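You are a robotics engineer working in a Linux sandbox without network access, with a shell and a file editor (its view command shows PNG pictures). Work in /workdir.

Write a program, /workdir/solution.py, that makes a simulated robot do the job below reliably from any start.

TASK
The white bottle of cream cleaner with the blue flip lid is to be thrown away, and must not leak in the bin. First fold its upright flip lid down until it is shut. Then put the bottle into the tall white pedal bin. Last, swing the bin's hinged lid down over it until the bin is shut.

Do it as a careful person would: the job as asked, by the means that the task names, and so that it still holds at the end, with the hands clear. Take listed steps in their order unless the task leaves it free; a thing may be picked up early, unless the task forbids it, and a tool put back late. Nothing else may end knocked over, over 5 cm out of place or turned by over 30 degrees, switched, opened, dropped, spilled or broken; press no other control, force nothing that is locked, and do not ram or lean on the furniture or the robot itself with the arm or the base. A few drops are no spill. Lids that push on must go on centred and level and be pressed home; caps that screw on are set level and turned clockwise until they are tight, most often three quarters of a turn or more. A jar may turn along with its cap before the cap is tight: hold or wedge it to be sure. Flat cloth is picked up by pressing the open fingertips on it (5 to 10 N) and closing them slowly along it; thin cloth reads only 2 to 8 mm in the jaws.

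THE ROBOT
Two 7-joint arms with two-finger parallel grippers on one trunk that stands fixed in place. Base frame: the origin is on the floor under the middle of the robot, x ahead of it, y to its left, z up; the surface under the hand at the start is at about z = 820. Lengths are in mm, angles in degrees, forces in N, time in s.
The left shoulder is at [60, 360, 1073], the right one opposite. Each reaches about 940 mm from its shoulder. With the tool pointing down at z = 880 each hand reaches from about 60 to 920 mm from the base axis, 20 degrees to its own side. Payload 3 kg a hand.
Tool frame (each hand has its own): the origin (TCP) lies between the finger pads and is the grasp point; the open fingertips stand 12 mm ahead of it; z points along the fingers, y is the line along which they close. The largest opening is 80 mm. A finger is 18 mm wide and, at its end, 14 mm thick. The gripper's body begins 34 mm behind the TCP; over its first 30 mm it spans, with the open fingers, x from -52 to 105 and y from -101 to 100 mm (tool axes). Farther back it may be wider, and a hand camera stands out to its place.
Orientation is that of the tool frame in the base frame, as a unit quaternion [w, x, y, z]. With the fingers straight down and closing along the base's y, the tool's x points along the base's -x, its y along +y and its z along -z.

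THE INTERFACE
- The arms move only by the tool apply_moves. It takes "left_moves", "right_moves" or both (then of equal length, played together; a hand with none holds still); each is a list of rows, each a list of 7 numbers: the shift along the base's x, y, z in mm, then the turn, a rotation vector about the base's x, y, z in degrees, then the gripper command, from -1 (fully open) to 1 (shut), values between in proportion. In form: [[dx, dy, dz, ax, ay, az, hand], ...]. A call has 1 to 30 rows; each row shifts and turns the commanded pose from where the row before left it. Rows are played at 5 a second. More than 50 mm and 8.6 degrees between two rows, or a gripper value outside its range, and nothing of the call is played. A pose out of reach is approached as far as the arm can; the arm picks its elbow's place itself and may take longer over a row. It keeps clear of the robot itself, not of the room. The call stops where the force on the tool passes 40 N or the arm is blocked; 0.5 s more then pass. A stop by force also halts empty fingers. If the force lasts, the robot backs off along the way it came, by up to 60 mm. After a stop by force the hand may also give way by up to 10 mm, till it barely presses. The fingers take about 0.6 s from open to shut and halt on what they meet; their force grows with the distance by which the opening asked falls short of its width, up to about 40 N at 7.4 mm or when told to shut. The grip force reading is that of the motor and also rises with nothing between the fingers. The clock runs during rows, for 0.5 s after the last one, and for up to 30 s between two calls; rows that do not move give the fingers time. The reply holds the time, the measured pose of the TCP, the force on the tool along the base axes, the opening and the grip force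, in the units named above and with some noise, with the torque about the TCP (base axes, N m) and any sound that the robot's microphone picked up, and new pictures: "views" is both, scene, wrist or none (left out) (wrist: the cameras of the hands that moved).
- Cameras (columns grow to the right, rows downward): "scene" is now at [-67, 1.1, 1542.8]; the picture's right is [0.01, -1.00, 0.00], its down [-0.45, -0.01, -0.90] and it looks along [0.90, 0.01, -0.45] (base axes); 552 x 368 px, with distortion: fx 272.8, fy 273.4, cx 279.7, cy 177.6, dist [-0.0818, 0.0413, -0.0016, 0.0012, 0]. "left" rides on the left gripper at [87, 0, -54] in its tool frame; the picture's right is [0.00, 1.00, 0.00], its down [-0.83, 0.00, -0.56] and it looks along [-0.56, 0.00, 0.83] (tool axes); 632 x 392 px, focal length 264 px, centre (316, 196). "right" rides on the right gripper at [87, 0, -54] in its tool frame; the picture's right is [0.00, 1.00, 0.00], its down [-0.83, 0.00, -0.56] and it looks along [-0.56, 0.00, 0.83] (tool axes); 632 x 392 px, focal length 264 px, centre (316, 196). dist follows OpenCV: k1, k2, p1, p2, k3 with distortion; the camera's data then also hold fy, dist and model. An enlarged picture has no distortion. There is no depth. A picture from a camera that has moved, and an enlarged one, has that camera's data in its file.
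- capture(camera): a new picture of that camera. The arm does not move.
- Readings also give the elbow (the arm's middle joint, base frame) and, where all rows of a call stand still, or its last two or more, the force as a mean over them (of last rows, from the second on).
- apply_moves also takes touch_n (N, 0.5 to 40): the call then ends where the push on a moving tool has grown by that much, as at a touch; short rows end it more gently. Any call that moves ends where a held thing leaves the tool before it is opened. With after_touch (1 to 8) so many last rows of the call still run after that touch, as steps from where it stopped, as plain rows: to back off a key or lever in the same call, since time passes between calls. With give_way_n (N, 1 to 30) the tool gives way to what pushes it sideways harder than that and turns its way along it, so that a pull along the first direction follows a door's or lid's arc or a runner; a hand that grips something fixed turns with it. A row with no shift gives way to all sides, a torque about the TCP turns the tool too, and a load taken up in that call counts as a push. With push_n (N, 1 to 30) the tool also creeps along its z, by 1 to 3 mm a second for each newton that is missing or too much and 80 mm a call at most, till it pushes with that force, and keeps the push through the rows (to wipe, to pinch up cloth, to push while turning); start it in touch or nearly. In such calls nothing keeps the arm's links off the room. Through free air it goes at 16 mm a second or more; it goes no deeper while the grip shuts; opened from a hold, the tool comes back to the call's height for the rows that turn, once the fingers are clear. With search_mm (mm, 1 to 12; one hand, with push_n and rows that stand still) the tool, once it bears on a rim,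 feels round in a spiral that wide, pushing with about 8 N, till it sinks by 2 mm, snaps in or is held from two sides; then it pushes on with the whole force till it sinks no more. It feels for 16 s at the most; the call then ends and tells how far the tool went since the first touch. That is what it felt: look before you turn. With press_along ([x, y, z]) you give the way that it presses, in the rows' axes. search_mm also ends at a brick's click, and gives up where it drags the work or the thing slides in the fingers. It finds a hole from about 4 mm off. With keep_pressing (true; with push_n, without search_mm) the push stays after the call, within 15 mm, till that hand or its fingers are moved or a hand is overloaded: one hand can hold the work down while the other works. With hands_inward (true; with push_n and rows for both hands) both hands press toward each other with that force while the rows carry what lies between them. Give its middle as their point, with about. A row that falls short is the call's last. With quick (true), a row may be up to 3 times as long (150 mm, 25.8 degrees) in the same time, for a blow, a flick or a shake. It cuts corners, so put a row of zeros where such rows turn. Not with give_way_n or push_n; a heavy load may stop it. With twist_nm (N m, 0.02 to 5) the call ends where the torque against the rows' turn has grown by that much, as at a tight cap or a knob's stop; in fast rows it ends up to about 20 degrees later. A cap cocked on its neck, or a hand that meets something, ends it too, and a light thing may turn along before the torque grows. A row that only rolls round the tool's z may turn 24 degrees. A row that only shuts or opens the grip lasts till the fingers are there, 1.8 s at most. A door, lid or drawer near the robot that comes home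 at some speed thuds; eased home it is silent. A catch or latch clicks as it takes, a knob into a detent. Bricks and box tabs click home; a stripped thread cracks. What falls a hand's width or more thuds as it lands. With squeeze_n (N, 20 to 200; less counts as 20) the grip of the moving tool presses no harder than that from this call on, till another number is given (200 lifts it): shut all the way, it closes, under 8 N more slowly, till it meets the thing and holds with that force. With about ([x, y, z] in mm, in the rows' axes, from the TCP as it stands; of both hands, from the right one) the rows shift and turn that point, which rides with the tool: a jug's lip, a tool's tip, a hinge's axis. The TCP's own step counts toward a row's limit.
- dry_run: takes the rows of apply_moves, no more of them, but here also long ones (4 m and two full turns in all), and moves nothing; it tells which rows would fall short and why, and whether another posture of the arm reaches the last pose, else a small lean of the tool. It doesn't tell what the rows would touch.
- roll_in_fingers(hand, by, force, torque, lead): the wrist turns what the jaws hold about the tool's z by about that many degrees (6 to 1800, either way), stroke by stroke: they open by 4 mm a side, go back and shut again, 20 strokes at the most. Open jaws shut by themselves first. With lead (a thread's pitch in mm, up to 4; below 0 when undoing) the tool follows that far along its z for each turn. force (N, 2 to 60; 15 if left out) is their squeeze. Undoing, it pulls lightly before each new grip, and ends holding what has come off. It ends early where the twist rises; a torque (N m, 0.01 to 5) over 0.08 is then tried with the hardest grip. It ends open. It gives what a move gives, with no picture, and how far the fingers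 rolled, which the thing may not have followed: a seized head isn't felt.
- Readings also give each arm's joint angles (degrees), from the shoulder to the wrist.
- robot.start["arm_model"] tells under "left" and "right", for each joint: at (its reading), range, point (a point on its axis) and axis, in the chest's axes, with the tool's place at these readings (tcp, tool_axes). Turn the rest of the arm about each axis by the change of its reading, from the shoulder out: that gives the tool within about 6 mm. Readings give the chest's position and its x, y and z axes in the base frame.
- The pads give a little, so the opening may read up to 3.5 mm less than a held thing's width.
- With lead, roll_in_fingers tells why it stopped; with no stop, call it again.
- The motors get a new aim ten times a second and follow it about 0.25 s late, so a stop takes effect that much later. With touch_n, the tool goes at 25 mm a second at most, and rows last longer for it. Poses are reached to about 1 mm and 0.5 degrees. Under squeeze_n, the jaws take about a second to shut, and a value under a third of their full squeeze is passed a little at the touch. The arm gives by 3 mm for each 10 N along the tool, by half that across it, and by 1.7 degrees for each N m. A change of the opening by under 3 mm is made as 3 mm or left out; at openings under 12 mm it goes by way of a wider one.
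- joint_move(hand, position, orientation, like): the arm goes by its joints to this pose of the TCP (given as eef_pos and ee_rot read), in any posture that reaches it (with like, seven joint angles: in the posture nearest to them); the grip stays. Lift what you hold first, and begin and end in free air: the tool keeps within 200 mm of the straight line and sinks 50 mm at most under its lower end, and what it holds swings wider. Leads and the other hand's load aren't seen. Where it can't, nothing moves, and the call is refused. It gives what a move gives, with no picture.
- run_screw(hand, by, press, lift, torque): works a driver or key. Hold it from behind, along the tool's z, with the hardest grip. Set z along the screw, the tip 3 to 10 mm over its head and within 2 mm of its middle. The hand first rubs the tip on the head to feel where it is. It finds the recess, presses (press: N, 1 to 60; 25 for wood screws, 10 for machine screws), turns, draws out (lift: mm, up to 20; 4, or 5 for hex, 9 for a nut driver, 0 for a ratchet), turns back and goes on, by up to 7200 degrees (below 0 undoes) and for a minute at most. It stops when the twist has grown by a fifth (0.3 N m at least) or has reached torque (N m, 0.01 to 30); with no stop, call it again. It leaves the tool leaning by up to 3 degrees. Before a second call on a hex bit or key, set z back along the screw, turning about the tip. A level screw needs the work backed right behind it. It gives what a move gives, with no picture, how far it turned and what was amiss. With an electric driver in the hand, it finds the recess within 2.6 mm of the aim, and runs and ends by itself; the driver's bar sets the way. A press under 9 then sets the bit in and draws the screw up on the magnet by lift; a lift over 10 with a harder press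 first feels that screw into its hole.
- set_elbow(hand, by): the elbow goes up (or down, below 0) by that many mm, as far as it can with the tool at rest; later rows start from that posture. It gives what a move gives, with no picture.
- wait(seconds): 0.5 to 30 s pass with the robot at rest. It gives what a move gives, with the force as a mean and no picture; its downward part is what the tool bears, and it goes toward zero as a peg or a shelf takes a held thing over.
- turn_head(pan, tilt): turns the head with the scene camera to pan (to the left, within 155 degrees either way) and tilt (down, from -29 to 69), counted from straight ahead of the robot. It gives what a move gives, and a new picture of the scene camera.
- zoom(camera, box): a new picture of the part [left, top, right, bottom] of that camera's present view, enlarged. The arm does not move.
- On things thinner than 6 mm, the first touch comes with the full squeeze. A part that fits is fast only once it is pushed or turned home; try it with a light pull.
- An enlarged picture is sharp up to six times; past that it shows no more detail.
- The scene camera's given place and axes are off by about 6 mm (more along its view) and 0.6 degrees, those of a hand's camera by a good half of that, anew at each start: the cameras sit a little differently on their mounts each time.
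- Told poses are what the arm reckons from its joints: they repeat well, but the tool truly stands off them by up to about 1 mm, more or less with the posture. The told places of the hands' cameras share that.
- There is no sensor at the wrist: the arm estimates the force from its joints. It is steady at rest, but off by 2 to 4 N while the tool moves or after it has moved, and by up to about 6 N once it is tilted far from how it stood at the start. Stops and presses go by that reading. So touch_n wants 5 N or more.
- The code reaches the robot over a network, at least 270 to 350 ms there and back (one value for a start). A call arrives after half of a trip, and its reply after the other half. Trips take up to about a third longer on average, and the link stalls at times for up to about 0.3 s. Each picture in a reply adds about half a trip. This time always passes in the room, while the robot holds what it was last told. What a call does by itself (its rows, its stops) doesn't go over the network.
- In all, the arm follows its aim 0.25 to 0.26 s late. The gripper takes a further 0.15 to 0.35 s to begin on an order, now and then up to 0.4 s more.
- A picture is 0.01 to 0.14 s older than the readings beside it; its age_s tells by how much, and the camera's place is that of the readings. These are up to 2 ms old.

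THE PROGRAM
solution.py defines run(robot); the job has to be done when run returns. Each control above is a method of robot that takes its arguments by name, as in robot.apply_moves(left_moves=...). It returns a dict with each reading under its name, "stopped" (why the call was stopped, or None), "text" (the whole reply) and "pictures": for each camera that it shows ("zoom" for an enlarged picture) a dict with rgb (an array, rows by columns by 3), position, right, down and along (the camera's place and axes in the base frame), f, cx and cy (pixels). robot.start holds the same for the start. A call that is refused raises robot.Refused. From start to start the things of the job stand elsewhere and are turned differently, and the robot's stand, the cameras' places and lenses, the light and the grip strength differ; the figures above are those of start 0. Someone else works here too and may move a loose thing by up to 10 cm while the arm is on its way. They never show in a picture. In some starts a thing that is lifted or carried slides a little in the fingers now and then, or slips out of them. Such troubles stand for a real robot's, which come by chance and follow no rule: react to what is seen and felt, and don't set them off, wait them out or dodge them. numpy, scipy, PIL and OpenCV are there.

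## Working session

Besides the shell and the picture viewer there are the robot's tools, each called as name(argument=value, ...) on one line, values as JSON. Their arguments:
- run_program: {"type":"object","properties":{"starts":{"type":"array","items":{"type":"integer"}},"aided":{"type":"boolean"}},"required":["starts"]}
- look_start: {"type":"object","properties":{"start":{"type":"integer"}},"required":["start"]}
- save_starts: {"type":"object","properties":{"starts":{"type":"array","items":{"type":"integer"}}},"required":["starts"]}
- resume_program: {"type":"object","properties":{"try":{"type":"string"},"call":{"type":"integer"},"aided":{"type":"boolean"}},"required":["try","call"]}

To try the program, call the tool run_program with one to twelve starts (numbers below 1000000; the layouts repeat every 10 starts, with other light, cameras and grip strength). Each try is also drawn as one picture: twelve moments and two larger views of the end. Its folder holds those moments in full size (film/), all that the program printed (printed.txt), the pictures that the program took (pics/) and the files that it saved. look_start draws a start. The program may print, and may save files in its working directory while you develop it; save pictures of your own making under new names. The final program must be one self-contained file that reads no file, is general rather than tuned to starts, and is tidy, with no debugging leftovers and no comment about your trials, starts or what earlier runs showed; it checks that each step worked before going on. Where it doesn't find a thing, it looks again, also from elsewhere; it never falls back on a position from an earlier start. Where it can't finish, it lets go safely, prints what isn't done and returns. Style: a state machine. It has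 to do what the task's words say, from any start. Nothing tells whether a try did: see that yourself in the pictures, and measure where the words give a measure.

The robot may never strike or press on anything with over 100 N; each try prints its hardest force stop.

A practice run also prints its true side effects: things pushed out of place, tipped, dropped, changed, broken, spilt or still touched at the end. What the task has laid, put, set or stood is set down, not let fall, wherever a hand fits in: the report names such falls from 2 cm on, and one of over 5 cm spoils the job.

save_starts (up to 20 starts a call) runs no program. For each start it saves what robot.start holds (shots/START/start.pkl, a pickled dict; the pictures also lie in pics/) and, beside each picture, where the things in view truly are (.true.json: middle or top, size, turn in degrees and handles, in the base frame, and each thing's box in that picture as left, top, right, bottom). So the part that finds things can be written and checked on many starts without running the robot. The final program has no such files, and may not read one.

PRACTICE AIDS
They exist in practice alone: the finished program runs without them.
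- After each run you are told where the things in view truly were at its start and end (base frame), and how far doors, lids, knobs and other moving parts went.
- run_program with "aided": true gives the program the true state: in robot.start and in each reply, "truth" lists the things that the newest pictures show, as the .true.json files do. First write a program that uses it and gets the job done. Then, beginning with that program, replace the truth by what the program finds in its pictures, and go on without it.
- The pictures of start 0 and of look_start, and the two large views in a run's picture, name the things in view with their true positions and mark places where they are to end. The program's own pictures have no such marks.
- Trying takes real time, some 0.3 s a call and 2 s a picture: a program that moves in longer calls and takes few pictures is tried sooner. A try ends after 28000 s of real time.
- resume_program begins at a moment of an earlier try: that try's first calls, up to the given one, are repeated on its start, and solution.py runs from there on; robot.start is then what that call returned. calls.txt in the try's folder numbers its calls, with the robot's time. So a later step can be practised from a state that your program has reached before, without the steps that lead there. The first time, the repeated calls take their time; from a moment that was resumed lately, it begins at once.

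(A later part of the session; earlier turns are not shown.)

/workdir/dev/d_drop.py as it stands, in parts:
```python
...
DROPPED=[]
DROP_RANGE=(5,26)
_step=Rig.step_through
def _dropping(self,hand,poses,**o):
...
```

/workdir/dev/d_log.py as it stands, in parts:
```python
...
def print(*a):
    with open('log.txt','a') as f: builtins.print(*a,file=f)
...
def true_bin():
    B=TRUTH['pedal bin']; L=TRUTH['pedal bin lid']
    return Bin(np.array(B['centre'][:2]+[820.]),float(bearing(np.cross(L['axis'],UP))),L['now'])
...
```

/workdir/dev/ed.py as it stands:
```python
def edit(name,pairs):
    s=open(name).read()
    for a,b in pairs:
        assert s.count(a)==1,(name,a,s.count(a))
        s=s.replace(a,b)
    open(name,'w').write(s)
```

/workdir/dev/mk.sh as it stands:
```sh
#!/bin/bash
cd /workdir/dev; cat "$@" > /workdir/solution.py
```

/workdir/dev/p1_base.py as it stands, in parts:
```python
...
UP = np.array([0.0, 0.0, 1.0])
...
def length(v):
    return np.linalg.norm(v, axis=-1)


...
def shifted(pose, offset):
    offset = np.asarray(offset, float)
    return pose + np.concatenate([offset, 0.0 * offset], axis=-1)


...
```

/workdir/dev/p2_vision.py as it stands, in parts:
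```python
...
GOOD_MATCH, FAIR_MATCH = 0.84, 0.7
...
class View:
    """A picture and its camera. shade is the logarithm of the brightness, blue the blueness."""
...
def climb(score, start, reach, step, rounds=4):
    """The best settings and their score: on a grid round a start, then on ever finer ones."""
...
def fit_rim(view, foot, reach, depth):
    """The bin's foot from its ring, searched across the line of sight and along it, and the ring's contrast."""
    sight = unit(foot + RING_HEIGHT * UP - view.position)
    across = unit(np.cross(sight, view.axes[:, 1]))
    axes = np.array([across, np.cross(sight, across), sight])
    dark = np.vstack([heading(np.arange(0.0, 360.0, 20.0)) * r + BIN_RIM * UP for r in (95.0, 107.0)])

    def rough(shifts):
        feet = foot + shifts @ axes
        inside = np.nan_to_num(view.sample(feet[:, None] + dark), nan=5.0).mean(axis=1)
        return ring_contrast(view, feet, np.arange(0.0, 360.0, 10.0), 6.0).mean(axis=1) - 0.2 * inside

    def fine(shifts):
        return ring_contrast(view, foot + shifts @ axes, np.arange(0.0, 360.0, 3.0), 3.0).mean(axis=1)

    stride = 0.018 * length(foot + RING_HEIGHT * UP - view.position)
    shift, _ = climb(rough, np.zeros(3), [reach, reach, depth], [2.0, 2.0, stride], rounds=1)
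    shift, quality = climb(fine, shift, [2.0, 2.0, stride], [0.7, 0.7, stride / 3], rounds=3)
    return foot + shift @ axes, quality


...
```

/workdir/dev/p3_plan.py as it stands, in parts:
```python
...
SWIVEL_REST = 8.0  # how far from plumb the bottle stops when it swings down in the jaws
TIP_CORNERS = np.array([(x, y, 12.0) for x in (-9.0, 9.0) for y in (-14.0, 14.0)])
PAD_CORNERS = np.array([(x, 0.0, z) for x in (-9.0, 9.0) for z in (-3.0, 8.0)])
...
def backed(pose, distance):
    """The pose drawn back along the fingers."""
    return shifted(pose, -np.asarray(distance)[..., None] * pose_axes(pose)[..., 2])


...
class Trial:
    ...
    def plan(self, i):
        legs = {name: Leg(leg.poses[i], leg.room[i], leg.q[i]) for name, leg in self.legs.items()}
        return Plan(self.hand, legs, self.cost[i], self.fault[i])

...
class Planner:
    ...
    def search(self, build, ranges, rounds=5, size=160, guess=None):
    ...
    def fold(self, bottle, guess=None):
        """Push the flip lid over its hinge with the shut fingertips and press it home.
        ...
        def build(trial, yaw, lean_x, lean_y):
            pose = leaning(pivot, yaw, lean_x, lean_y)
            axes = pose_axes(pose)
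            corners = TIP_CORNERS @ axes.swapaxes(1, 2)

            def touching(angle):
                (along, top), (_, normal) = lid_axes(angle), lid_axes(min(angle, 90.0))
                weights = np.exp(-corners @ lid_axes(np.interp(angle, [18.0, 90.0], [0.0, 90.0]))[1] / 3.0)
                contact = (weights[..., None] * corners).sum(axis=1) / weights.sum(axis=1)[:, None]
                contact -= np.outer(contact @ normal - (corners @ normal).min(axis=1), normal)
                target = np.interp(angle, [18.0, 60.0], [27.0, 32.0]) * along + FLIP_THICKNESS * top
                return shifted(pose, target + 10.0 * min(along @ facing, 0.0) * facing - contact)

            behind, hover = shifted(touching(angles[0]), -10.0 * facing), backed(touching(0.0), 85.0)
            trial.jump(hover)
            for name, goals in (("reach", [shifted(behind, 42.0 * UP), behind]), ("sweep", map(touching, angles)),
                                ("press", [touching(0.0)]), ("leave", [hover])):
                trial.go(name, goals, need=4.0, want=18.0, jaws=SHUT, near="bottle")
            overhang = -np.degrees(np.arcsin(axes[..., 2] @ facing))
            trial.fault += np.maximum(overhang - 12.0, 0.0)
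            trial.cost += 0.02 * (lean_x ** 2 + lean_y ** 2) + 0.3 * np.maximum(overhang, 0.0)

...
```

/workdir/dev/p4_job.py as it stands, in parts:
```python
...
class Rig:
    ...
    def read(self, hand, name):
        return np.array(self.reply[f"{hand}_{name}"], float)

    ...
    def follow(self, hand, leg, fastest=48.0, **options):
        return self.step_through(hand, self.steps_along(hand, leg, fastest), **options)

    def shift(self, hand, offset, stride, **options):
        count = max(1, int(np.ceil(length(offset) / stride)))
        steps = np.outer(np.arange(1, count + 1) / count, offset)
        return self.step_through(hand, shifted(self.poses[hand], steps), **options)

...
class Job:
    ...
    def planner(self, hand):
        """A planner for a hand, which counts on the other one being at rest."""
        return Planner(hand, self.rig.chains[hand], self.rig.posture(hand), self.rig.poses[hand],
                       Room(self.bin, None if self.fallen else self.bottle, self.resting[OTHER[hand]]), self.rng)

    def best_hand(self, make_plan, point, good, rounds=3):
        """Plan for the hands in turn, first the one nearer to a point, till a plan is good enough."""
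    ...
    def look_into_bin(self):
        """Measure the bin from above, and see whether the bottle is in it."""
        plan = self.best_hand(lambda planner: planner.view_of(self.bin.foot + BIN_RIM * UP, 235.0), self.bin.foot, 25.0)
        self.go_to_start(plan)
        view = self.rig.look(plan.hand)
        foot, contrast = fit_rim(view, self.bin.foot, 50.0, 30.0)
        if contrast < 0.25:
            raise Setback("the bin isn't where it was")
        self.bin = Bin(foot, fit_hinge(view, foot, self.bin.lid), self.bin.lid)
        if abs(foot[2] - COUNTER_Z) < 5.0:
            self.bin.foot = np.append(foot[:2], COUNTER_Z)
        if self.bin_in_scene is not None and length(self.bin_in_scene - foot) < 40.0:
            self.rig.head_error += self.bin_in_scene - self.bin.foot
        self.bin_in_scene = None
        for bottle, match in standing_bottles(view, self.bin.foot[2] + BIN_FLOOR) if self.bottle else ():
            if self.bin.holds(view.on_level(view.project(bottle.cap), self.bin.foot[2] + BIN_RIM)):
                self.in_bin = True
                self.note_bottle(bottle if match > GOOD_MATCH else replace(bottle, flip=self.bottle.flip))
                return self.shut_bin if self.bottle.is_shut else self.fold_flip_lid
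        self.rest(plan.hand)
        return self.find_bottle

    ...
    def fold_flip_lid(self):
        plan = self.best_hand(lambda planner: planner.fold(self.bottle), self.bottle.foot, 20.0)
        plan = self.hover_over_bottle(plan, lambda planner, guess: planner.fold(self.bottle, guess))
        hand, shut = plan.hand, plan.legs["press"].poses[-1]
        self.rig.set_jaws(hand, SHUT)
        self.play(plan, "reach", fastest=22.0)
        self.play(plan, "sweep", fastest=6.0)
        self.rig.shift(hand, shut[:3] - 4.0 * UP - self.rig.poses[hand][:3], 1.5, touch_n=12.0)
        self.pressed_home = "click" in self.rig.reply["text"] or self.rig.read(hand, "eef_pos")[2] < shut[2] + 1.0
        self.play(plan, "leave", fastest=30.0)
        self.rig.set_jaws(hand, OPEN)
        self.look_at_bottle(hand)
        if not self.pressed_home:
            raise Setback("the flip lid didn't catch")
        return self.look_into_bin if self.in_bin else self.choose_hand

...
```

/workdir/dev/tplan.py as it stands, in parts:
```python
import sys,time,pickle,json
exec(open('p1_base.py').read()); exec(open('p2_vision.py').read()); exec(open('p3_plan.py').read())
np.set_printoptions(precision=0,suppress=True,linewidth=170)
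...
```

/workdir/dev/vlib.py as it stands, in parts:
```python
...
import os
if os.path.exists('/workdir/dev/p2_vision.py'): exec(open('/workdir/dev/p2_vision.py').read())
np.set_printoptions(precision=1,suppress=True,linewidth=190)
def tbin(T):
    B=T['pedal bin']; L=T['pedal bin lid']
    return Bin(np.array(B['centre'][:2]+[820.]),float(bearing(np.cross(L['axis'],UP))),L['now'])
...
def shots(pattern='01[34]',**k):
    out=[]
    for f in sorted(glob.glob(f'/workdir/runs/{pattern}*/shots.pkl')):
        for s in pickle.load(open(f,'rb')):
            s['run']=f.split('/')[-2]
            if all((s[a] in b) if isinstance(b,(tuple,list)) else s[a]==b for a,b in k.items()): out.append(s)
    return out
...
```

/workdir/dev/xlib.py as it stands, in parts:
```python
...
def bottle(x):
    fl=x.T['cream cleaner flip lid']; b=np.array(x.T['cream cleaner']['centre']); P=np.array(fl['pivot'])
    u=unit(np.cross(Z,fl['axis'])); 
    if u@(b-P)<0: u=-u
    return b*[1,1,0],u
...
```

```bash
cd /workdir/dev; cat d_drop.py; python - <<'E'
from ed import edit
edit('p2_vision.py', [
("climb(fine, shift, [2.0, 2.0, stride], [0.7, 0.7, stride / 3], rounds=3)","climb(fine, shift, [5.0, 5.0, 3.5 * stride], [0.8, 0.8, stride / 3], rounds=3)"),
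])
edit('p3_plan.py', [
("""TIP_CORNERS =""","""PRESS_DEPTH = 12.0  # how far under the shut flip lid's top the fingers feel for it
TIP_CORNERS ="""),
("""            behind, hover = shifted(touching(angles[0]), -10.0 * facing), backed(touching(0.0), 85.0)
""","""            behind, shut = shifted(touching(angles[0]), -10.0 * facing), touching(0.0)
            hover = backed(shut, 85.0)
"""),
("""("press", [touching(0.0)]), ("leave", [hover])):""","""("press", [shut, shifted(shut, -PRESS_DEPTH * UP)]), ("leave", [hover])):"""),
])
edit('p4_job.py', [
("""        hand, shut = plan.hand, plan.legs["press"].poses[-1]
""","""        hand, shut_height = plan.hand, plan.legs["press"].poses[-1, 2] + PRESS_DEPTH
"""),
("""        self.rig.shift(hand, shut[:3] - 4.0 * UP - self.rig.poses[hand][:3], 1.5, touch_n=12.0)
        self.pressed_home = "click" in self.rig.reply["text"] or self.rig.read(hand, "eef_pos")[2] < shut[2] + 1.0
""","""        touched = self.rig.follow(hand, plan.legs["press"], 1.5, touch_n=10.0)
        flush = bool(touched) and self.rig.poses[hand][2] < shut_height + 2.0
        self.pressed_home = "click" in self.rig.reply["text"] or flush
"""),
])
E
cat > e31.py <<'E'
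from vlib import *
S=[s for p in ('04',) for s in shots(p,state='find_bin') if s['zoom'] and 'pedal bin lid' in s['truth']]
E=[]
for s in S:
    v=View(s['pic']); B=tbin(s['truth']); ft,q=fit_rim(v,B.foot+[10,-8,0],25.,70.); E.append([*(ft-B.foot),q])
E=np.array(E); print(len(E),np.percentile(E[:,:3],[0,50,100],axis=0),np.percentile(E[:,3],[0,50]).tolist())
E
python e31.py
```

```text
# ---- dev: let the bottle go at a random row of the first carry ----
DROPPED=[]
DROP_RANGE=(5,26)
_step=Rig.step_through
def _dropping(self,hand,poses,**o):
    if STATE[0]=='put_in_bin' and not DROPPED and len(poses)>20 and self.is_holding(hand):
        seed=int(abs(np.sum(self.robot.start['pictures']['scene']['position']))*1000)%100003
        k=int(np.random.default_rng(seed).integers(*DROP_RANGE)); DROPPED.append(k)
        path=np.vstack([self.poses[hand],poses[:k+3]]); axes=pose_axes(path)
        turns=Rotation.from_matrix(axes[1:]@axes[:-1].swapaxes(1,2)).as_rotvec(degrees=True)
        rows=np.column_stack([np.diff(path[:,:3],axis=0),turns,np.where(np.arange(k+3)>=k,-0.15,1.)])
        print('NOTE drop at row',k,'of',len(poses),poses[k][:3])
        self.reply=self.robot.apply_moves(**{hand+'_moves':rows.tolist()}); self.poses[hand]=self.measured_pose(hand,path[-1,3])
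        _step(self,hand,self.poses[hand][None]); return 'dropped'
    return _step(self,hand,poses,**o)
Rig.step_through=_dropping
35 [[-13.5 -15.3 -21.4]
 [ -6.1  -2.3  -1.2]
 [  1.   15.2  10.3]] [0.2909441292285919, 0.42307248711586]
```

```bash
cd /workdir/dev; python - <<'E'
from ed import edit
edit('p4_job.py', [
("""                return self.shut_bin if self.bottle.is_shut else self.fold_flip_lid
""","""                return self.shut_bin if self.pressed_home or match <= GOOD_MATCH else self.fold_flip_lid
"""),
("""        plan = self.best_hand(lambda planner: planner.fold(self.bottle), self.bottle.foot, 20.0)
""","""        \"\"\"Also done again after a fall, which may leave the lid ajar by less than a picture shows.\"\"\"
        plan = self.best_hand(lambda planner: planner.fold(self.bottle), self.bottle.foot, 20.0)
        if self.in_bin and self.bottle.is_shut and not plan.feasible:
            return self.shut_bin
"""),
])
s=open('d_drop.py').read()
s=s.replace("k=int(np.random.default_rng(seed).integers(*DROP_RANGE)); DROPPED.append(k)",
"""B=true_bin(); ks=[i for i,p in enumerate(poses[:27]) if length((p[:3]-B.foot)[:2])<75 and p[2]>1075]
        if not ks: return _step(self,hand,poses,**o) if len(poses)<=27 else (_step(self,hand,poses[:15],**o) or _dropping(self,hand,poses[15:],**o))
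        k=int(np.random.default_rng(seed).choice(ks)); poses=np.vstack([poses]+[poses[-1:]]*3); DROPPED.append(k)""").replace("len(poses)>20","len(poses)>8")
open('d_dropbin.py','w').write(s)
E
./mk.sh p1_base.py p2_vision.py p3_plan.py p4_job.py d_log.py d_dropbin.py
```

```text
(no output)
```

run_program(starts=[260,262,263,266,267,269], aided=true)

```text
start 260: the program ran to its end; ended at 170 s after 63 calls; force stops 0; side effects: none; picture: runs/050_start260/film.png
truly, at the start (base frame, mm): cream cleaner flip lid middle [629.0, -266.0, 1046.0], turned to 100.0 degrees (shut 0.0, open 150.0); cream cleaner middle [621.0, -292.0, 923.0], turned -17.0 degrees; pedal bin middle [684.0, 177.0, 992.0], turned 5.0 degrees; pedal bin lid middle [671.0, 324.0, 1294.0], turned to 94.0 degrees (shut 0.0, open 94.0)
truly, at the end (base frame, mm): cream cleaner flip lid middle [691.0, 176.0, 1054.0], turned to -0.0 degrees (shut 0.0, open 150.0); cream cleaner middle [691.0, 176.0, 947.0], turned -54.0 degrees; pedal bin middle [684.0, 177.0, 992.0], turned 5.0 degrees; pedal bin lid middle [684.0, 176.0, 1183.0], turned to -0.0 degrees (shut 0.0, open 94.0)
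truly, parts that move: cream cleaner flip lid turns from 0 (shut) to 150 (open) degrees: 100 at the start, -0 to 100 on the way, -0 at the end; pedal bin lid turns from 0 (shut) to 94 (open) degrees: 94 at the start, -0 to 94 on the way, -0 at the end; kitchen scale tare button slides from 0 (shut) to 2 (open) mm: -0 at the start, -0 to -0 on the way, -0 at the end; pedal turns from 0 (shut) to 6 (open) degrees: -0 at the start, -0 to -0 on the way, -0 at the end; top drawer of the left unit slides from 0 (shut) to 635 (open) mm: 0 at the start, 0 to 0 on the way, 0 at the end; rice cooker heat dial turns from 210 (shut) to 0 (open) degrees: 210 at the start, 210 to 210 on the way, 210 at the end

start 262: the program ran to its end; ended at 112 s after 44 calls; force stops 0; side effects: none; picture: runs/050_start262/film.png
truly, at the start (base frame, mm): cream cleaner flip lid middle [420.0, -313.0, 1046.0], turned to 100.0 degrees (shut 0.0, open 150.0); cream cleaner middle [429.0, -287.0, 923.0], turned 161.0 degrees; pedal bin middle [500.0, 140.0, 992.0], turned -90.0 degrees; pedal bin lid middle [648.0, 140.0, 1294.0], turned to 94.0 degrees (shut 0.0, open 94.0); spice jar middle [875.0, 253.0, 1620.0], turned -82.0 degrees; kettle lid middle [881.0, 545.0, 1035.0], turned to -0.0 degrees (shut 0.0, open 82.0)
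truly, at the end (base frame, mm): cream cleaner flip lid middle [460.0, 238.0, 867.0], turned to 0.0 degrees (shut 0.0, open 150.0); cream cleaner middle [488.0, 134.0, 867.0], turned -165.0 degrees; pedal bin middle [500.0, 140.0, 992.0], turned -90.0 degrees; pedal bin lid middle [499.0, 140.0, 1183.0], turned to -0.0 degrees (shut 0.0, open 94.0); measuring jug middle [400.0, 505.0, 892.0], turned -90.0 degrees
truly, parts that move: cream cleaner flip lid turns from 0 (shut) to 150 (open) degrees: 100 at the start, -0 to 100 on the way, 0 at the end; pedal bin lid turns from 0 (shut) to 94 (open) degrees: 94 at the start, -0 to 94 on the way, -0 at the end; kettle lid turns from 0 (shut) to 82 (open) degrees: -0 at the start, -0 to -0 on the way, -0 at the end; kitchen scale tare button slides from 0 (shut) to 2 (open) mm: -0 at the start, -0 to -0 on the way, -0 at the end; top drawer of the left unit slides from 0 (shut) to 635 (open) mm: 0 at the start, 0 to 0 on the way, 0 at the end; pedal turns from 0 (shut) to 6 (open) degrees: -0 at the start, -0 to -0 on the way, -0 at the end; rice cooker heat dial turns from 210 (shut) to 0 (open) degrees: 210 at the start, 210 to 210 on the way, 210 at the end

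start 263: the program ran to its end; ended at 114 s after 44 calls; force stops 0; side effects: none; picture: runs/050_start263/film.png
truly, at the start (base frame, mm): cream cleaner flip lid middle [472.0, -211.0, 1046.0], turned to 100.0 degrees (shut 0.0, open 150.0); cream cleaner middle [491.0, -191.0, 923.0], turned 137.0 degrees; pedal bin middle [500.0, 190.0, 992.0], turned -90.0 degrees; pedal bin lid middle [648.0, 190.0, 1294.0], turned to 94.0 degrees (shut 0.0, open 94.0); saucepan lid middle [632.0, -550.0, 935.0], turned 0.0 degrees; spice jar middle [875.0, 303.0, 1620.0], turned -82.0 degrees; rice cooker lid middle [883.0, 250.0, 1035.0], turned -90.0 degrees; spice jar middle [871.0, 240.0, 1620.0], turned -99.0 degrees
truly, at the end (base frame, mm): cream cleaner flip lid middle [496.0, 234.0, 1054.0], turned to -0.0 degrees (shut 0.0, open 150.0); cream cleaner middle [496.0, 234.0, 947.0], turned -152.0 degrees; pedal bin middle [500.0, 190.0, 992.0], turned -90.0 degrees; pedal bin lid middle [499.0, 190.0, 1183.0], turned to -0.0 degrees (shut 0.0, open 94.0); measuring jug middle [400.0, 555.0, 892.0], turned -90.0 degrees
truly, parts that move: cream cleaner flip lid turns from 0 (shut) to 150 (open) degrees: 100 at the start, -0 to 100 on the way, -0 at the end; pedal bin lid turns from 0 (shut) to 94 (open) degrees: 94 at the start, -0 to 94 on the way, -0 at the end; kitchen scale tare button slides from 0 (shut) to 2 (open) mm: -0 at the start, -0 to -0 on the way, -0 at the end; pedal turns from 0 (shut) to 6 (open) degrees: -0 at the start, -0 to -0 on the way, -0 at the end; rice cooker heat dial turns from 210 (shut) to 0 (open) degrees: 210 at the start, 210 to 210 on the way, 210 at the end

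start 266: the program ran to its end; ended at 116 s after 41 calls; force stops 0; side effects: none; picture: runs/050_start266/film.png
truly, at the start (base frame, mm): cream cleaner flip lid middle [717.0, -219.0, 1046.0], turned to 100.0 degrees (shut 0.0, open 150.0); cream cleaner middle [696.0, -202.0, 923.0], turned -129.0 degrees; pedal bin middle [680.0, 86.0, 992.0], turned -11.0 degrees; pedal bin lid middle [707.0, 231.0, 1294.0], turned to 94.0 degrees (shut 0.0, open 94.0)
truly, at the end (base frame, mm): cream cleaner flip lid middle [715.0, 109.0, 1054.0], turned to -0.0 degrees (shut 0.0, open 150.0); cream cleaner middle [716.0, 109.0, 947.0], turned -64.0 degrees; pedal bin middle [680.0, 86.0, 992.0], turned -11.0 degrees; pedal bin lid middle [680.0, 85.0, 1183.0], turned to -0.0 degrees (shut 0.0, open 94.0)
truly, parts that move: cream cleaner flip lid turns from 0 (shut) to 150 (open) degrees: 100 at the start, -0 to 100 on the way, -0 at the end; pedal bin lid turns from 0 (shut) to 94 (open) degrees: 94 at the start, -0 to 94 on the way, -0 at the end; pedal turns from 0 (shut) to 6 (open) degrees: -0 at the start, -0 to -0 on the way, -0 at the end; kitchen scale tare button slides from 0 (shut) to 2 (open) mm: -0 at the start, -0 to -0 on the way, -0 at the end; top drawer of the left unit slides from 0 (shut) to 635 (open) mm: 0 at the start, 0 to 0 on the way, 0 at the end

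start 267: the program ran to its end; ended at 103 s after 41 calls; force stops 0; side effects: none; picture: runs/050_start267/film.png
truly, at the start (base frame, mm): cream cleaner flip lid middle [459.0, -282.0, 1046.0], turned to 100.0 degrees (shut 0.0, open 150.0); cream cleaner middle [476.0, -260.0, 923.0], turned 142.0 degrees; pedal bin middle [484.0, 119.0, 992.0], turned 176.0 degrees; pedal bin lid middle [475.0, -29.0, 1294.0], turned to 94.0 degrees (shut 0.0, open 94.0)
truly, at the end (base frame, mm): cream cleaner flip lid middle [586.0, 149.0, 867.0], turned to -0.0 degrees (shut 0.0, open 150.0); cream cleaner middle [480.0, 131.0, 867.0], turned -81.0 degrees; pedal bin middle [484.0, 118.0, 992.0], turned 176.0 degrees; pedal bin lid middle [484.0, 119.0, 1183.0], turned to -0.0 degrees (shut 0.0, open 94.0)
truly, parts that move: cream cleaner flip lid turns from 0 (shut) to 150 (open) degrees: 100 at the start, -0 to 100 on the way, -0 at the end; pedal bin lid turns from 0 (shut) to 94 (open) degrees: 94 at the start, -0 to 94 on the way, -0 at the end; kitchen scale tare button slides from 0 (shut) to 2 (open) mm: -0 at the start, -0 to -0 on the way, -0 at the end; top drawer of the left unit slides from 0 (shut) to 635 (open) mm: 0 at the start, 0 to 0 on the way, 0 at the end; pedal turns from 0 (shut) to 6 (open) degrees: -0 at the start, -0 to -0 on the way, -0 at the end

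start 269: the program ran to its end; ended at 116 s after 44 calls; force stops 0; side effects: none; picture: runs/050_start269/film.png
truly, at the start (base frame, mm): cream cleaner flip lid middle [467.0, -176.0, 1046.0], turned to 100.0 degrees (shut 0.0, open 150.0); cream cleaner middle [492.0, -186.0, 923.0], turned 69.0 degrees; pedal bin middle [600.0, 140.0, 992.0], turned -90.0 degrees; pedal bin lid middle [748.0, 140.0, 1294.0], turned to 94.0 degrees (shut 0.0, open 94.0)
truly, at the end (base frame, mm): cream cleaner flip lid middle [605.0, 183.0, 1054.0], turned to -0.0 degrees (shut 0.0, open 150.0); cream cleaner middle [605.0, 183.0, 947.0], turned 153.0 degrees; pedal bin middle [600.0, 140.0, 992.0], turned -90.0 degrees; pedal bin lid middle [599.0, 140.0, 1183.0], turned to -0.0 degrees (shut 0.0, open 94.0)
truly, parts that move: cream cleaner flip lid turns from 0 (shut) to 150 (open) degrees: 100 at the start, -0 to 100 on the way, -0 at the end; pedal bin lid turns from 0 (shut) to 94 (open) degrees: 94 at the start, -0 to 94 on the way, -0 at the end; kitchen scale tare button slides from 0 (shut) to 2 (open) mm: -0 at the start, -0 to -0 on the way, -0 at the end; pedal turns from 0 (shut) to 6 (open) degrees: -0 at the start, -0 to -0 on the way, -0 at the end
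```

```bash
cd /workdir; for s in 260 262 263 266 267 269; do echo "== $s"; awk '/NOTE drop/{p=1} /STATE shut_bin/{if(p){print; exit}} p' runs/050_start$s/log.txt | grep -v "plan route\|plan view" | sed 's/ q \[[^]]*\]//; s/ bin \[.*//; s/  */ /g' | cut -c1-170; grep -h "click" runs/050_start$s/log.txt | head -1 | sed 's/ q \[[^]]*\]//' | cut -c1-200; tail -1 runs/050_start$s/log.txt; done
```

```text
== 260
NOTE drop at row 22 of 30 [ 695.1 177.1 1108.8]
 #47 [112.5] left 25r p [ 696.1 177. 1078.9] F [-0.4, 0.8, 0.4] w 46.4 0.0 
 TRUTH bottle [686.0, 172.0, 947.0] tilt 3 flip -0.0
 #48 [114.4] left 1r p [ 696.1 177.1 1078.6] F [-0.5, 0.8, 0.5] w 0.0 20.3 
 TRUTH bottle [690.0, 176.0, 947.0] tilt 0 flip -0.0
 EST [668.3 -73.3 820. ] 241 0 | [683.2 176.9 820. ] 95.0 94.0
Setback in put_in_bin: the bottle slipped out
STATE get_clear
 #49 [116.0] left 1r p [ 696.1 177.1 1078.6] F [-0.4, 0.7, 0.5] w 80.0 0.1 
 TRUTH bottle [691.0, 176.0, 947.0] tilt 0 flip -0.0
 #50 [119.3] left 12r p [ 696. 177.7 1234.4] F [-0.1, 0.9, 0.8] w 80.0 0.1 
 #51 [124.6] left 16r p [ 299.3 430. 1299.7] F [1.3, 0.3, 0.8] w 80.0 0.0 
 EST [668.3 -73.3 820. ] 241 0 | [683.2 176.9 820. ] 95.0 94.0
STATE find_bin
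 #52 capture {'camera': 'scene'}
 #53 zoom {'camera': 'scene', 'box': [148, 75, 365, 220]}
 EST [668.3 -73.3 820. ] 241 0 | [683.2 177.1 820. ] 95.0 94.0
STATE look_into_bin
 #54 [132.0] left 16r p [ 665.8 177.2 1313.7] F [-0.5, 1.2, -0.9] w 80.0 0.0 
 #55 capture {'camera': 'left'}
 EST [690.3 176.5 844. ] 216 0 | [683.2 177.2 820. ] 95.5 94.0
STATE fold_flip_lid
 plan fold left cost 82.1 fault 26.0 t 1.1 start:24 reach:-12 sweep:-6 press:4 leave:4 [35, -4, 1]
 plan fold right cost 144.5 fault 113.0 t 1.1 start:-3 reach:-16 sweep:-10 press:-14 leave:-25 [37, 0, -32]
 plan fold left cost 112.0 fault 30.8 t 1.1 start:12 reach:-8 sweep:-8 press:4 leave:3 [-144, 4, 17]
 plan fold right cost 144.7 fault 112.6 t 1.1 start:-2 reach:-16 sweep:-10 press:-14 leave:-25 [36, 0, -32]
 plan fold left cost 84.7 fault 26.7 t 1.0 start:17 reach:-12 sweep:-6 press:5 leave:5 [37, -8, 1]
 plan fold right cost 144.8 fault 113.0 t 1.1 start:-3 reach:-16 sweep:-10 press:-14 leave:-25 [38, 0, -32]
 EST [690.3 176.5 844. ] 216 0 | [683.2 177.2 820. ] 95.5 94.0
STATE shut_bin
  #16 [34.9] right 18r p [ 619.1 -299.2 1047.7] F [2.5, -1.5, 0.4] w 0.0 21.8 stopped in row 15 (right hand): the force on the tool changed by as much as was  heard: click
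Done.
== 262
NOTE drop at row 20 of 36 [ 493.3 106. 1256.7]
 #26 [59.7] right 23r p [ 497.7 117.9 1217.4] F [-0.4, -0.2, 0.8] w 46.0 0.1 heard: thud
 TRUTH bottle [536.0, 164.0, 945.0] tilt 31 flip -0.0
 #27 [61.8] right 1r p [ 498.3 118.2 1217. ] F [-0.5, -0.5, 0.3] w 0.0 27.2 
 TRUTH bottle [488.0, 134.0, 867.0] tilt 90 flip 0.0
 EST [ 429. -286.7 820. ] 70 0 | [499.3 139.6 820. ] 0.5 94.0
Setback in put_in_bin: the bottle slipped out
STATE get_clear
 #28 [63.4] right 1r p [ 498.3 118.2 1217. ] F [-0.6, -0.5, 0.4] w 79.6 0.0 
 #29 [64.7] right 2r p [ 498.3 117.8 1235.1] F [0.2, 0.4, -0.2] w 79.6 0.1 
 #30 [68.9] right 13r p [ 301.6 -429. 1300.4] F [0.9, 0.4, 1.2] w 79.6 0.0 
 EST [ 429. -286.7 820. ] 70 0 | [499.3 139.6 820. ] 0.5 94.0
STATE find_bin
 #31 capture {'camera': 'scene'}
 #32 zoom {'camera': 'scene', 'box': [52, 50, 377, 266]}
 EST [ 429. -286.7 820. ] 70 0 | [500.3 139.7 820. ] -0.5 94.0
STATE look_into_bin
 #33 [72.8] left 8r p [ 493.5 141.9 1313. ] F [-0.9, -0.1, -1.3] w 80.0 0.0 
 #34 capture {'camera': 'left'}
 EST [444.5 210.7 844. ] 255 0 | [498.6 139.8 820. ] 0.5 94.0
STATE shut_bin
  #16 [34.3] right 17r p [ 430.3 -277.3 1047.8] F [-1.0, -0.4, 1.5] w 0.0 28.0 stopped in row 14 (right hand): the force on the tool changed by as much as was  heard: click
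Done.
== 263
NOTE drop at row 20 of 32 [ 496.4 202.5 1175.5]
 #26 [54.0] right 23r p [ 496.9 209. 1136.6] F [0.5, 0.5, 0.7] w 46.2 0.2 heard: thud
 TRUTH bottle [499.0, 230.0, 947.0] tilt 3 flip -0.0
 #27 [55.9] right 1r p [ 496.8 209.3 1135.3] F [0.3, 0.6, 0.9] w 0.0 24.4 
 TRUTH bottle [494.0, 237.0, 947.0] tilt 2 flip -0.0
 EST [ 490.9 -191.7 820. ] 47 0 | [498.1 190.7 820. ] 0.5 94.0
Setback in put_in_bin: the bottle slipped out
STATE get_clear
 #28 [57.6] right 1r p [ 496.8 209.3 1135.3] F [0.3, 0.7, 0.9] w 79.6 0.1 
 TRUTH bottle [496.0, 234.0, 947.0] tilt 0 flip -0.0
 #29 [60.0] right 8r p [ 496.3 209. 1233.9] F [-0.4, 0.8, 0.4] w 79.6 0.0 
 #30 [64.4] right 14r p [ 299.9 -429.3 1299.3] F [0.5, 0.3, -0.3] w 79.6 0.0 
 EST [ 490.9 -191.7 820. ] 47 0 | [498.1 190.7 820. ] 0.5 94.0
STATE find_bin
 #31 capture {'camera': 'scene'}
 #32 zoom {'camera': 'scene', 'box': [146, 93, 406, 266]}
 EST [ 490.9 -191.7 820. ] 47 0 | [498.1 190.6 820. ] -0.5 94.0
STATE look_into_bin
 #33 [68.7] left 7r p [ 490.8 195.4 1313.7] F [0.8, 0.1, 1.4] w 80.0 0.1 
 #34 capture {'camera': 'left'}
 EST [494.8 234.3 844. ] 120 0 | [498.2 190. 820. ] 0.0 94.0
STATE fold_flip_lid
 plan fold left cost 139.0 fault 57.8 t 1.0 start:8 reach:-12 sweep:-7 press:-6 leave:-14 [98, -9, -3]
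 plan fold right cost 109.2 fault 47.8 t 1.0 start:10 reach:-14 sweep:-8 press:-3 leave:-6 [100, -9, -9]
 plan fold left cost 139.5 fault 57.5 t 1.0 start:9 reach:-12 sweep:-7 press:-7 leave:-12 [97, -9, -4]
 plan fold right cost 106.1 fault 47.9 t 1.0 start:11 reach:-14 sweep:-9 press:-3 leave:-5 [99, -8, -10]
 plan fold left cost 95.5 fault 57.9 t 1.0 start:21 reach:-5 sweep:-13 press:-16 leave:-8 [-52, 12, 20]
 plan fold right cost 109.0 fault 48.0 t 1.0 start:10 reach:-14 sweep:-8 press:-4 leave:-6 [101, -9, -9]
 EST [494.8 234.3 844. ] 120 0 | [498.2 190. 820. ] 0.0 94.0
STATE shut_bin
  #16 [30.9] right 18r p [ 495.2 -187.4 1047. ] F [-0.1, 1.3, 1.5] w 0.0 22.1 stopped in row 15 (right hand): the force on the tool changed by as much as was  heard: click
Done.
== 266
NOTE drop at row 24 of 37 [ 690.6 78. 1205. ]
 #25 [61.8] right 27r p [ 699.3 101.1 1147. ] F [2.1, -2.6, 0.3] w 46.5 0.1 heard: thud
 TRUTH bottle [730.0, 113.0, 948.0] tilt 8 flip -0.0
 #26 [63.2] right 1r p [ 699.3 101. 1147.3] F [2.8, -1.5, -0.3] w 0.0 21.5 
 TRUTH bottle [719.0, 111.0, 947.0] tilt 2 flip -0.0
 EST [ 695.9 -201.8 820. ] 140 0 | [680.1 85.1 820. ] 79.5 94.0
Setback in put_in_bin: the bottle slipped out
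STATE get_clear
 #27 [65.0] right 1r p [ 699.4 100.9 1147.3] F [3.1, -1.6, -0.5] w 79.4 0.1 
 TRUTH bottle [716.0, 109.0, 947.0] tilt 0 flip -0.0
 #28 [67.0] right 7r p [ 699.1 99.9 1212.7] F [1.5, -1.4, 3.1] w 79.4 0.1 right hand out of reach, approached as far as the arm can: row 6 (row 6: the arm is stretched; s
 #29 [72.4] right 15r p [ 298.6 -429.6 1299.7] F [1.4, 0.9, 0.6] w 79.4 0.0 
 EST [ 695.9 -201.8 820. ] 140 0 | [680.1 85.1 820. ] 79.5 94.0
STATE find_bin
 #30 capture {'camera': 'scene'}
 #31 zoom {'camera': 'scene', 'box': [134, 58, 426, 252]}
 EST [ 695.9 -201.8 820. ] 140 0 | [680.4 85. 820. ] 79.5 94.0
STATE look_into_bin
 #32 [79.5] left 15r p [ 660.8 91.8 1312.3] F [2.8, -4.9, 0.8] w 80.1 0.1 
 #33 capture {'camera': 'left'}
 EST [716.6 108.2 844. ] 223 0 | [679.7 85. 820. ] 79.5 94.0
STATE fold_flip_lid
 plan fold left cost 99.8 fault 48.3 t 1.1 start:15 reach:-18 sweep:-18 press:4 leave:5 [32, 4, -16]
 plan fold right cost 137.4 fault 74.7 t 1.1 start:7 reach:-15 sweep:-17 press:-11 leave:2 [129, -25, 8]
 plan fold left cost 97.9 fault 49.0 t 1.0 start:17 reach:-19 sweep:-18 press:4 leave:4 [32, 4, -15]
 plan fold right cost 137.2 fault 80.7 t 1.1 start:7 reach:-11 sweep:-17 press:-7 leave:-0 [113, -25, -6]
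 plan fold left cost 91.2 fault 50.3 t 1.1 start:18 reach:-22 sweep:-19 press:4 leave:5 [29, 4, -13]
 plan fold right cost 136.8 fault 70.3 t 1.2 start:7 reach:-10 sweep:-17 press:-5 leave:-1 [120, -25, -5]
 EST [716.6 108.2 844. ] 223 0 | [679.7 85. 820. ] 79.5 94.0
STATE shut_bin
  #16 [37.3] right 18r p [ 691.4 -196.9 1047.5] F [2.2, -1.2, 0.9] w 0.0 22.1 stopped in row 16 (right hand): the force on the tool changed by as much as was  heard: click
Done.
== 267
NOTE drop at row 24 of 49 [ 409.9 108.1 1366.1]
 #26 [55.9] right 27r p [ 417.6 109.7 1344.6] F [-0.6, 0.2, 0.4] w 46.2 0.1 heard: thud
 TRUTH bottle [480.0, 130.0, 867.0] tilt 90 flip 0.0
 #27 [58.0] right 1r p [ 417.5 109.7 1344.6] F [-0.6, 0.4, 0.3] w 0.0 31.1 
 TRUTH bottle [480.0, 131.0, 867.0] tilt 90 flip -0.0
 EST [ 476.5 -260.2 820. ] 52 0 | [484.1 119.4 820. ] -93.5 94.0
Setback in put_in_bin: the bottle slipped out
STATE get_clear
 #28 [59.6] right 1r p [ 417.5 109.7 1344.6] F [-0.6, 0.4, 0.2] w 79.7 0.1 
 #29 [66.3] right 19r p [ 300.4 -429. 1300.4] F [-0.9, -0.5, 1.2] w 79.7 0.1 
 EST [ 476.5 -260.2 820. ] 52 0 | [484.1 119.4 820. ] -93.5 94.0
STATE find_bin
 #30 capture {'camera': 'scene'}
 #31 zoom {'camera': 'scene', 'box': [142, 68, 413, 248]}
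 EST [ 476.5 -260.2 820. ] 52 0 | [483.8 118.8 820. ] -91.0 94.0
STATE look_into_bin
 #32 [71.0] left 8r p [ 476.4 128.4 1314.1] F [-0.3, -0.4, -0.4] w 80.0 0.1 
 #33 capture {'camera': 'left'}
 EST [415.2 132.5 844. ] 98 0 | [483.4 118.4 820. ] -93.5 94.0
STATE shut_bin
  #16 [30.7] right 18r p [ 482.2 -253.5 1047.1] F [-1.1, 0.1, 1.0] w 0.0 35.1 stopped in row 15 (right hand): the force on the tool changed by as much as was  heard: click
Done.
== 269
NOTE drop at row 22 of 34 [ 599.7 151.7 1175. ]
 #26 [57.7] right 25r p [ 602.3 158.5 1137.3] F [1.1, -1.5, 0.3] w 46.4 0.1 
 TRUTH bottle [609.0, 185.0, 948.0] tilt 2 flip -0.0
 #27 [59.3] right 1r p [ 602.3 158.5 1137.1] F [1.1, -1.5, 0.4] w 0.0 30.5 
 TRUTH bottle [605.0, 183.0, 947.0] tilt 0 flip -0.0
 EST [ 491.9 -187.6 820. ] 339 0 | [599.1 140.4 820. ] 0.0 94.0
Setback in put_in_bin: the bottle slipped out
STATE get_clear
 #28 [60.9] right 1r p [ 602.3 158.5 1137.1] F [1.1, -1.5, 0.4] w 79.9 0.0 
 #29 [63.1] right 7r p [ 602.3 158.5 1234.9] F [0.0, -1.5, -0.6] w 79.9 0.1 
 #30 [67.5] right 14r p [ 300.5 -429.8 1300. ] F [1.3, -1.5, -0.7] w 79.9 0.1 
 EST [ 491.9 -187.6 820. ] 339 0 | [599.1 140.4 820. ] 0.0 94.0
STATE find_bin
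 #31 capture {'camera': 'scene'}
 #32 zoom {'camera': 'scene', 'box': [89, 61, 402, 269]}
 EST [ 491.9 -187.6 820. ] 339 0 | [598.1 140.3 820. ] 0.5 94.0
STATE look_into_bin
 #33 [71.7] left 9r p [ 590.2 145.4 1313.5] F [-1.1, -1.0, 0.9] w 79.9 0.1 
 #34 capture {'camera': 'left'}
 EST [604.8 182.8 844. ] 64 0 | [599.3 139.5 820. ] 0.5 94.0
STATE fold_flip_lid
 plan fold left cost 120.5 fault 46.0 t 1.0 start:10 reach:-15 sweep:-8 press:-4 leave:-3 [79, 4, -8]
 plan fold right cost 108.4 fault 46.1 t 1.1 start:10 reach:-18 sweep:-8 press:-2 leave:-1 [80, 5, -12]
 plan fold left cost 119.6 fault 45.9 t 1.0 start:9 reach:-16 sweep:-6 press:-4 leave:-2 [78, 6, -9]
 plan fold right cost 113.6 fault 46.3 t 1.1 start:10 reach:-17 sweep:-8 press:-3 leave:-2 [80, 5, -11]
 plan fold left cost 114.4 fault 46.2 t 1.1 start:8 reach:-15 sweep:-6 press:-6 leave:-2 [77, 6, -8]
 plan fold right cost 106.1 fault 46.8 t 1.1 start:11 reach:-18 sweep:-9 press:-2 leave:-2 [80, 4, -12]
 EST [604.8 182.8 844. ] 64 0 | [599.3 139.5 820. ] 0.5 94.0
STATE shut_bin
  #16 [32.9] right 17r p [ 500.5 -190.  1047.4] F [0.0, -1.9, 0.4] w 0.0 30.5 stopped in row 13 (right hand): the force on the tool changed by as much as was  heard: click
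Done.
```

```bash
cd /workdir; cat slips.py; python - <<'E'
import glob,re
for f in sorted(glob.glob('runs/*/log.txt')):
    if f.split('/')[1][:3]<'013': continue
    L=open(f).read().split('\n'); shut=False; last=None; forced=False; out=[]
    for i,l in enumerate(L):
        if 'NOTE drop' in l: forced=True
        m=re.search(r'TRUTH bottle \[(.*?)\] tilt (\d+) flip (-?[\d.]+)',l)
        if m: last=(m[1],m[2],m[3])
        if l.startswith('Setback') and ('slipped' in l or 'early' in l):
            nxt=[re.search(r'TRUTH bottle \[(.*?)\] tilt (\d+) flip (-?[\d.]+)',x) for x in L[i:i+14]]
            nxt=[(m[1],m[2],m[3]) for m in nxt if m]
            out.append(('F' if forced else '')+str(nxt[-1] if nxt else last))
    if out: print(f.split('/')[1],*out)
E
```

```text
import sys,glob,re
for d in sorted(glob.glob(f'/workdir/runs/{sys.argv[1]}*')):
    try: L=open(d+'/log.txt').read().split('\n')
    except: continue
    st=''
    for i,l in enumerate(L):
        if l.startswith('STATE'): st=l[6:]
        if 'left the tool' in l or 'the held' in l:
            t=[x for x in L[i+1:i+40] if 'TRUTH' in x][:1]
            print(d.split('/')[-1],st,re.sub(r' F .* q \[.*?\]','',l)[:110],'|',t[0].strip()[6:70] if t else '')
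018_start25 ('518.0, -173.0, 923.0', '0', '-0.0')
018_start28 ('409.0, -49.0, 923.0', '0', '-0.0')
021_start35 ('520.0, -172.0, 923.0', '0', '-0.0')
021_start37 ('477.0, -263.0, 923.0', '0', '-0.0') ('478.0, -265.0, 923.0', '0', '-0.0')
021_start39 ('378.0, 113.0, 843.0', '90', '-0.0')
021_start40 ('637.0, -102.0, 923.0', '0', '-0.0')
026_start41 F('825.0, -166.0, 843.0', '90', '0.0')
026_start44 ('607.0, -111.0, 923.0', '0', '-0.0') F('723.0, 66.0, 843.0', '90', '0.0')
026_start45 F('311.0, -265.0, 23.0', '90', '0.0')
026_start46 F('656.0, -223.0, 843.0', '90', '0.0')
026_start47 F('275.0, 89.0, 23.0', '90', '0.0')
026_start48 F('411.0, -48.0, 923.0', '0', '-0.0')
026_start49 F('492.0, -185.0, 923.0', '0', '-0.0')
026_start50 F('649.0, 146.0, 947.0', '0', '-0.0')
026_start51 F('639.0, 79.0, 23.0', '90', '0.0')
026_start52 F('428.0, -287.0, 923.0', '0', '-0.0')
026_start53 F('489.0, 252.0, 948.0', '16', '-0.0')
026_start55 F('676.0, 28.0, 852.0', '85', '0.0')
029_start211 ('753.0, -240.0, 923.0', '0', '-0.0')
029_start212 ('635.0, -79.0, 877.0', '90', '0.0')
029_start218 ('412.0, -51.0, 923.0', '0', '-0.0')
029_start219 ('623.0, -20.0, 856.0', '86', '-0.0')
040_start240 ('620.0, -270.0, 923.0', '0', '-0.0')
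045_start258 ('548.0, -120.0, 843.0', '90', '0.0') ('490.0, -46.0, 923.0', '0', '-0.0')
050_start260 F('691.0, 176.0, 947.0', '0', '-0.0')
050_start262 F('488.0, 134.0, 867.0', '90', '0.0')
050_start263 F('496.0, 234.0, 947.0', '0', '-0.0')
050_start266 F('716.0, 109.0, 947.0', '0', '-0.0')
050_start267 F('480.0, 131.0, 867.0', '90', '-0.0')
050_start269 F('605.0, 183.0, 947.0', '0', '-0.0')
```

```bash
cd /workdir/dev; python - <<'E'
from ed import edit
edit('p4_job.py', [
("""                return self.shut_bin if self.pressed_home or match <= GOOD_MATCH else self.fold_flip_lid
""","""                return self.shut_bin if self.bottle.is_shut else self.fold_flip_lid
"""),
("""        if self.in_bin and self.bottle.is_shut and not plan.feasible:
            return self.shut_bin
""",""),
("""        \"\"\"Also done again after a fall, which may leave the lid ajar by less than a picture shows.\"\"\"
""","""        \"\"\"A lid that is just ajar looks shut, so only a click or a stop felt at the shut height counts.\"\"\"
"""),
])
E
./mk.sh p1_base.py p2_vision.py p3_plan.py p4_job.py; cp ../solution.py keep/solution_051.py; awk 'length>120{print FNR": "length}' ../solution.py
```

```text
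(no output)
```

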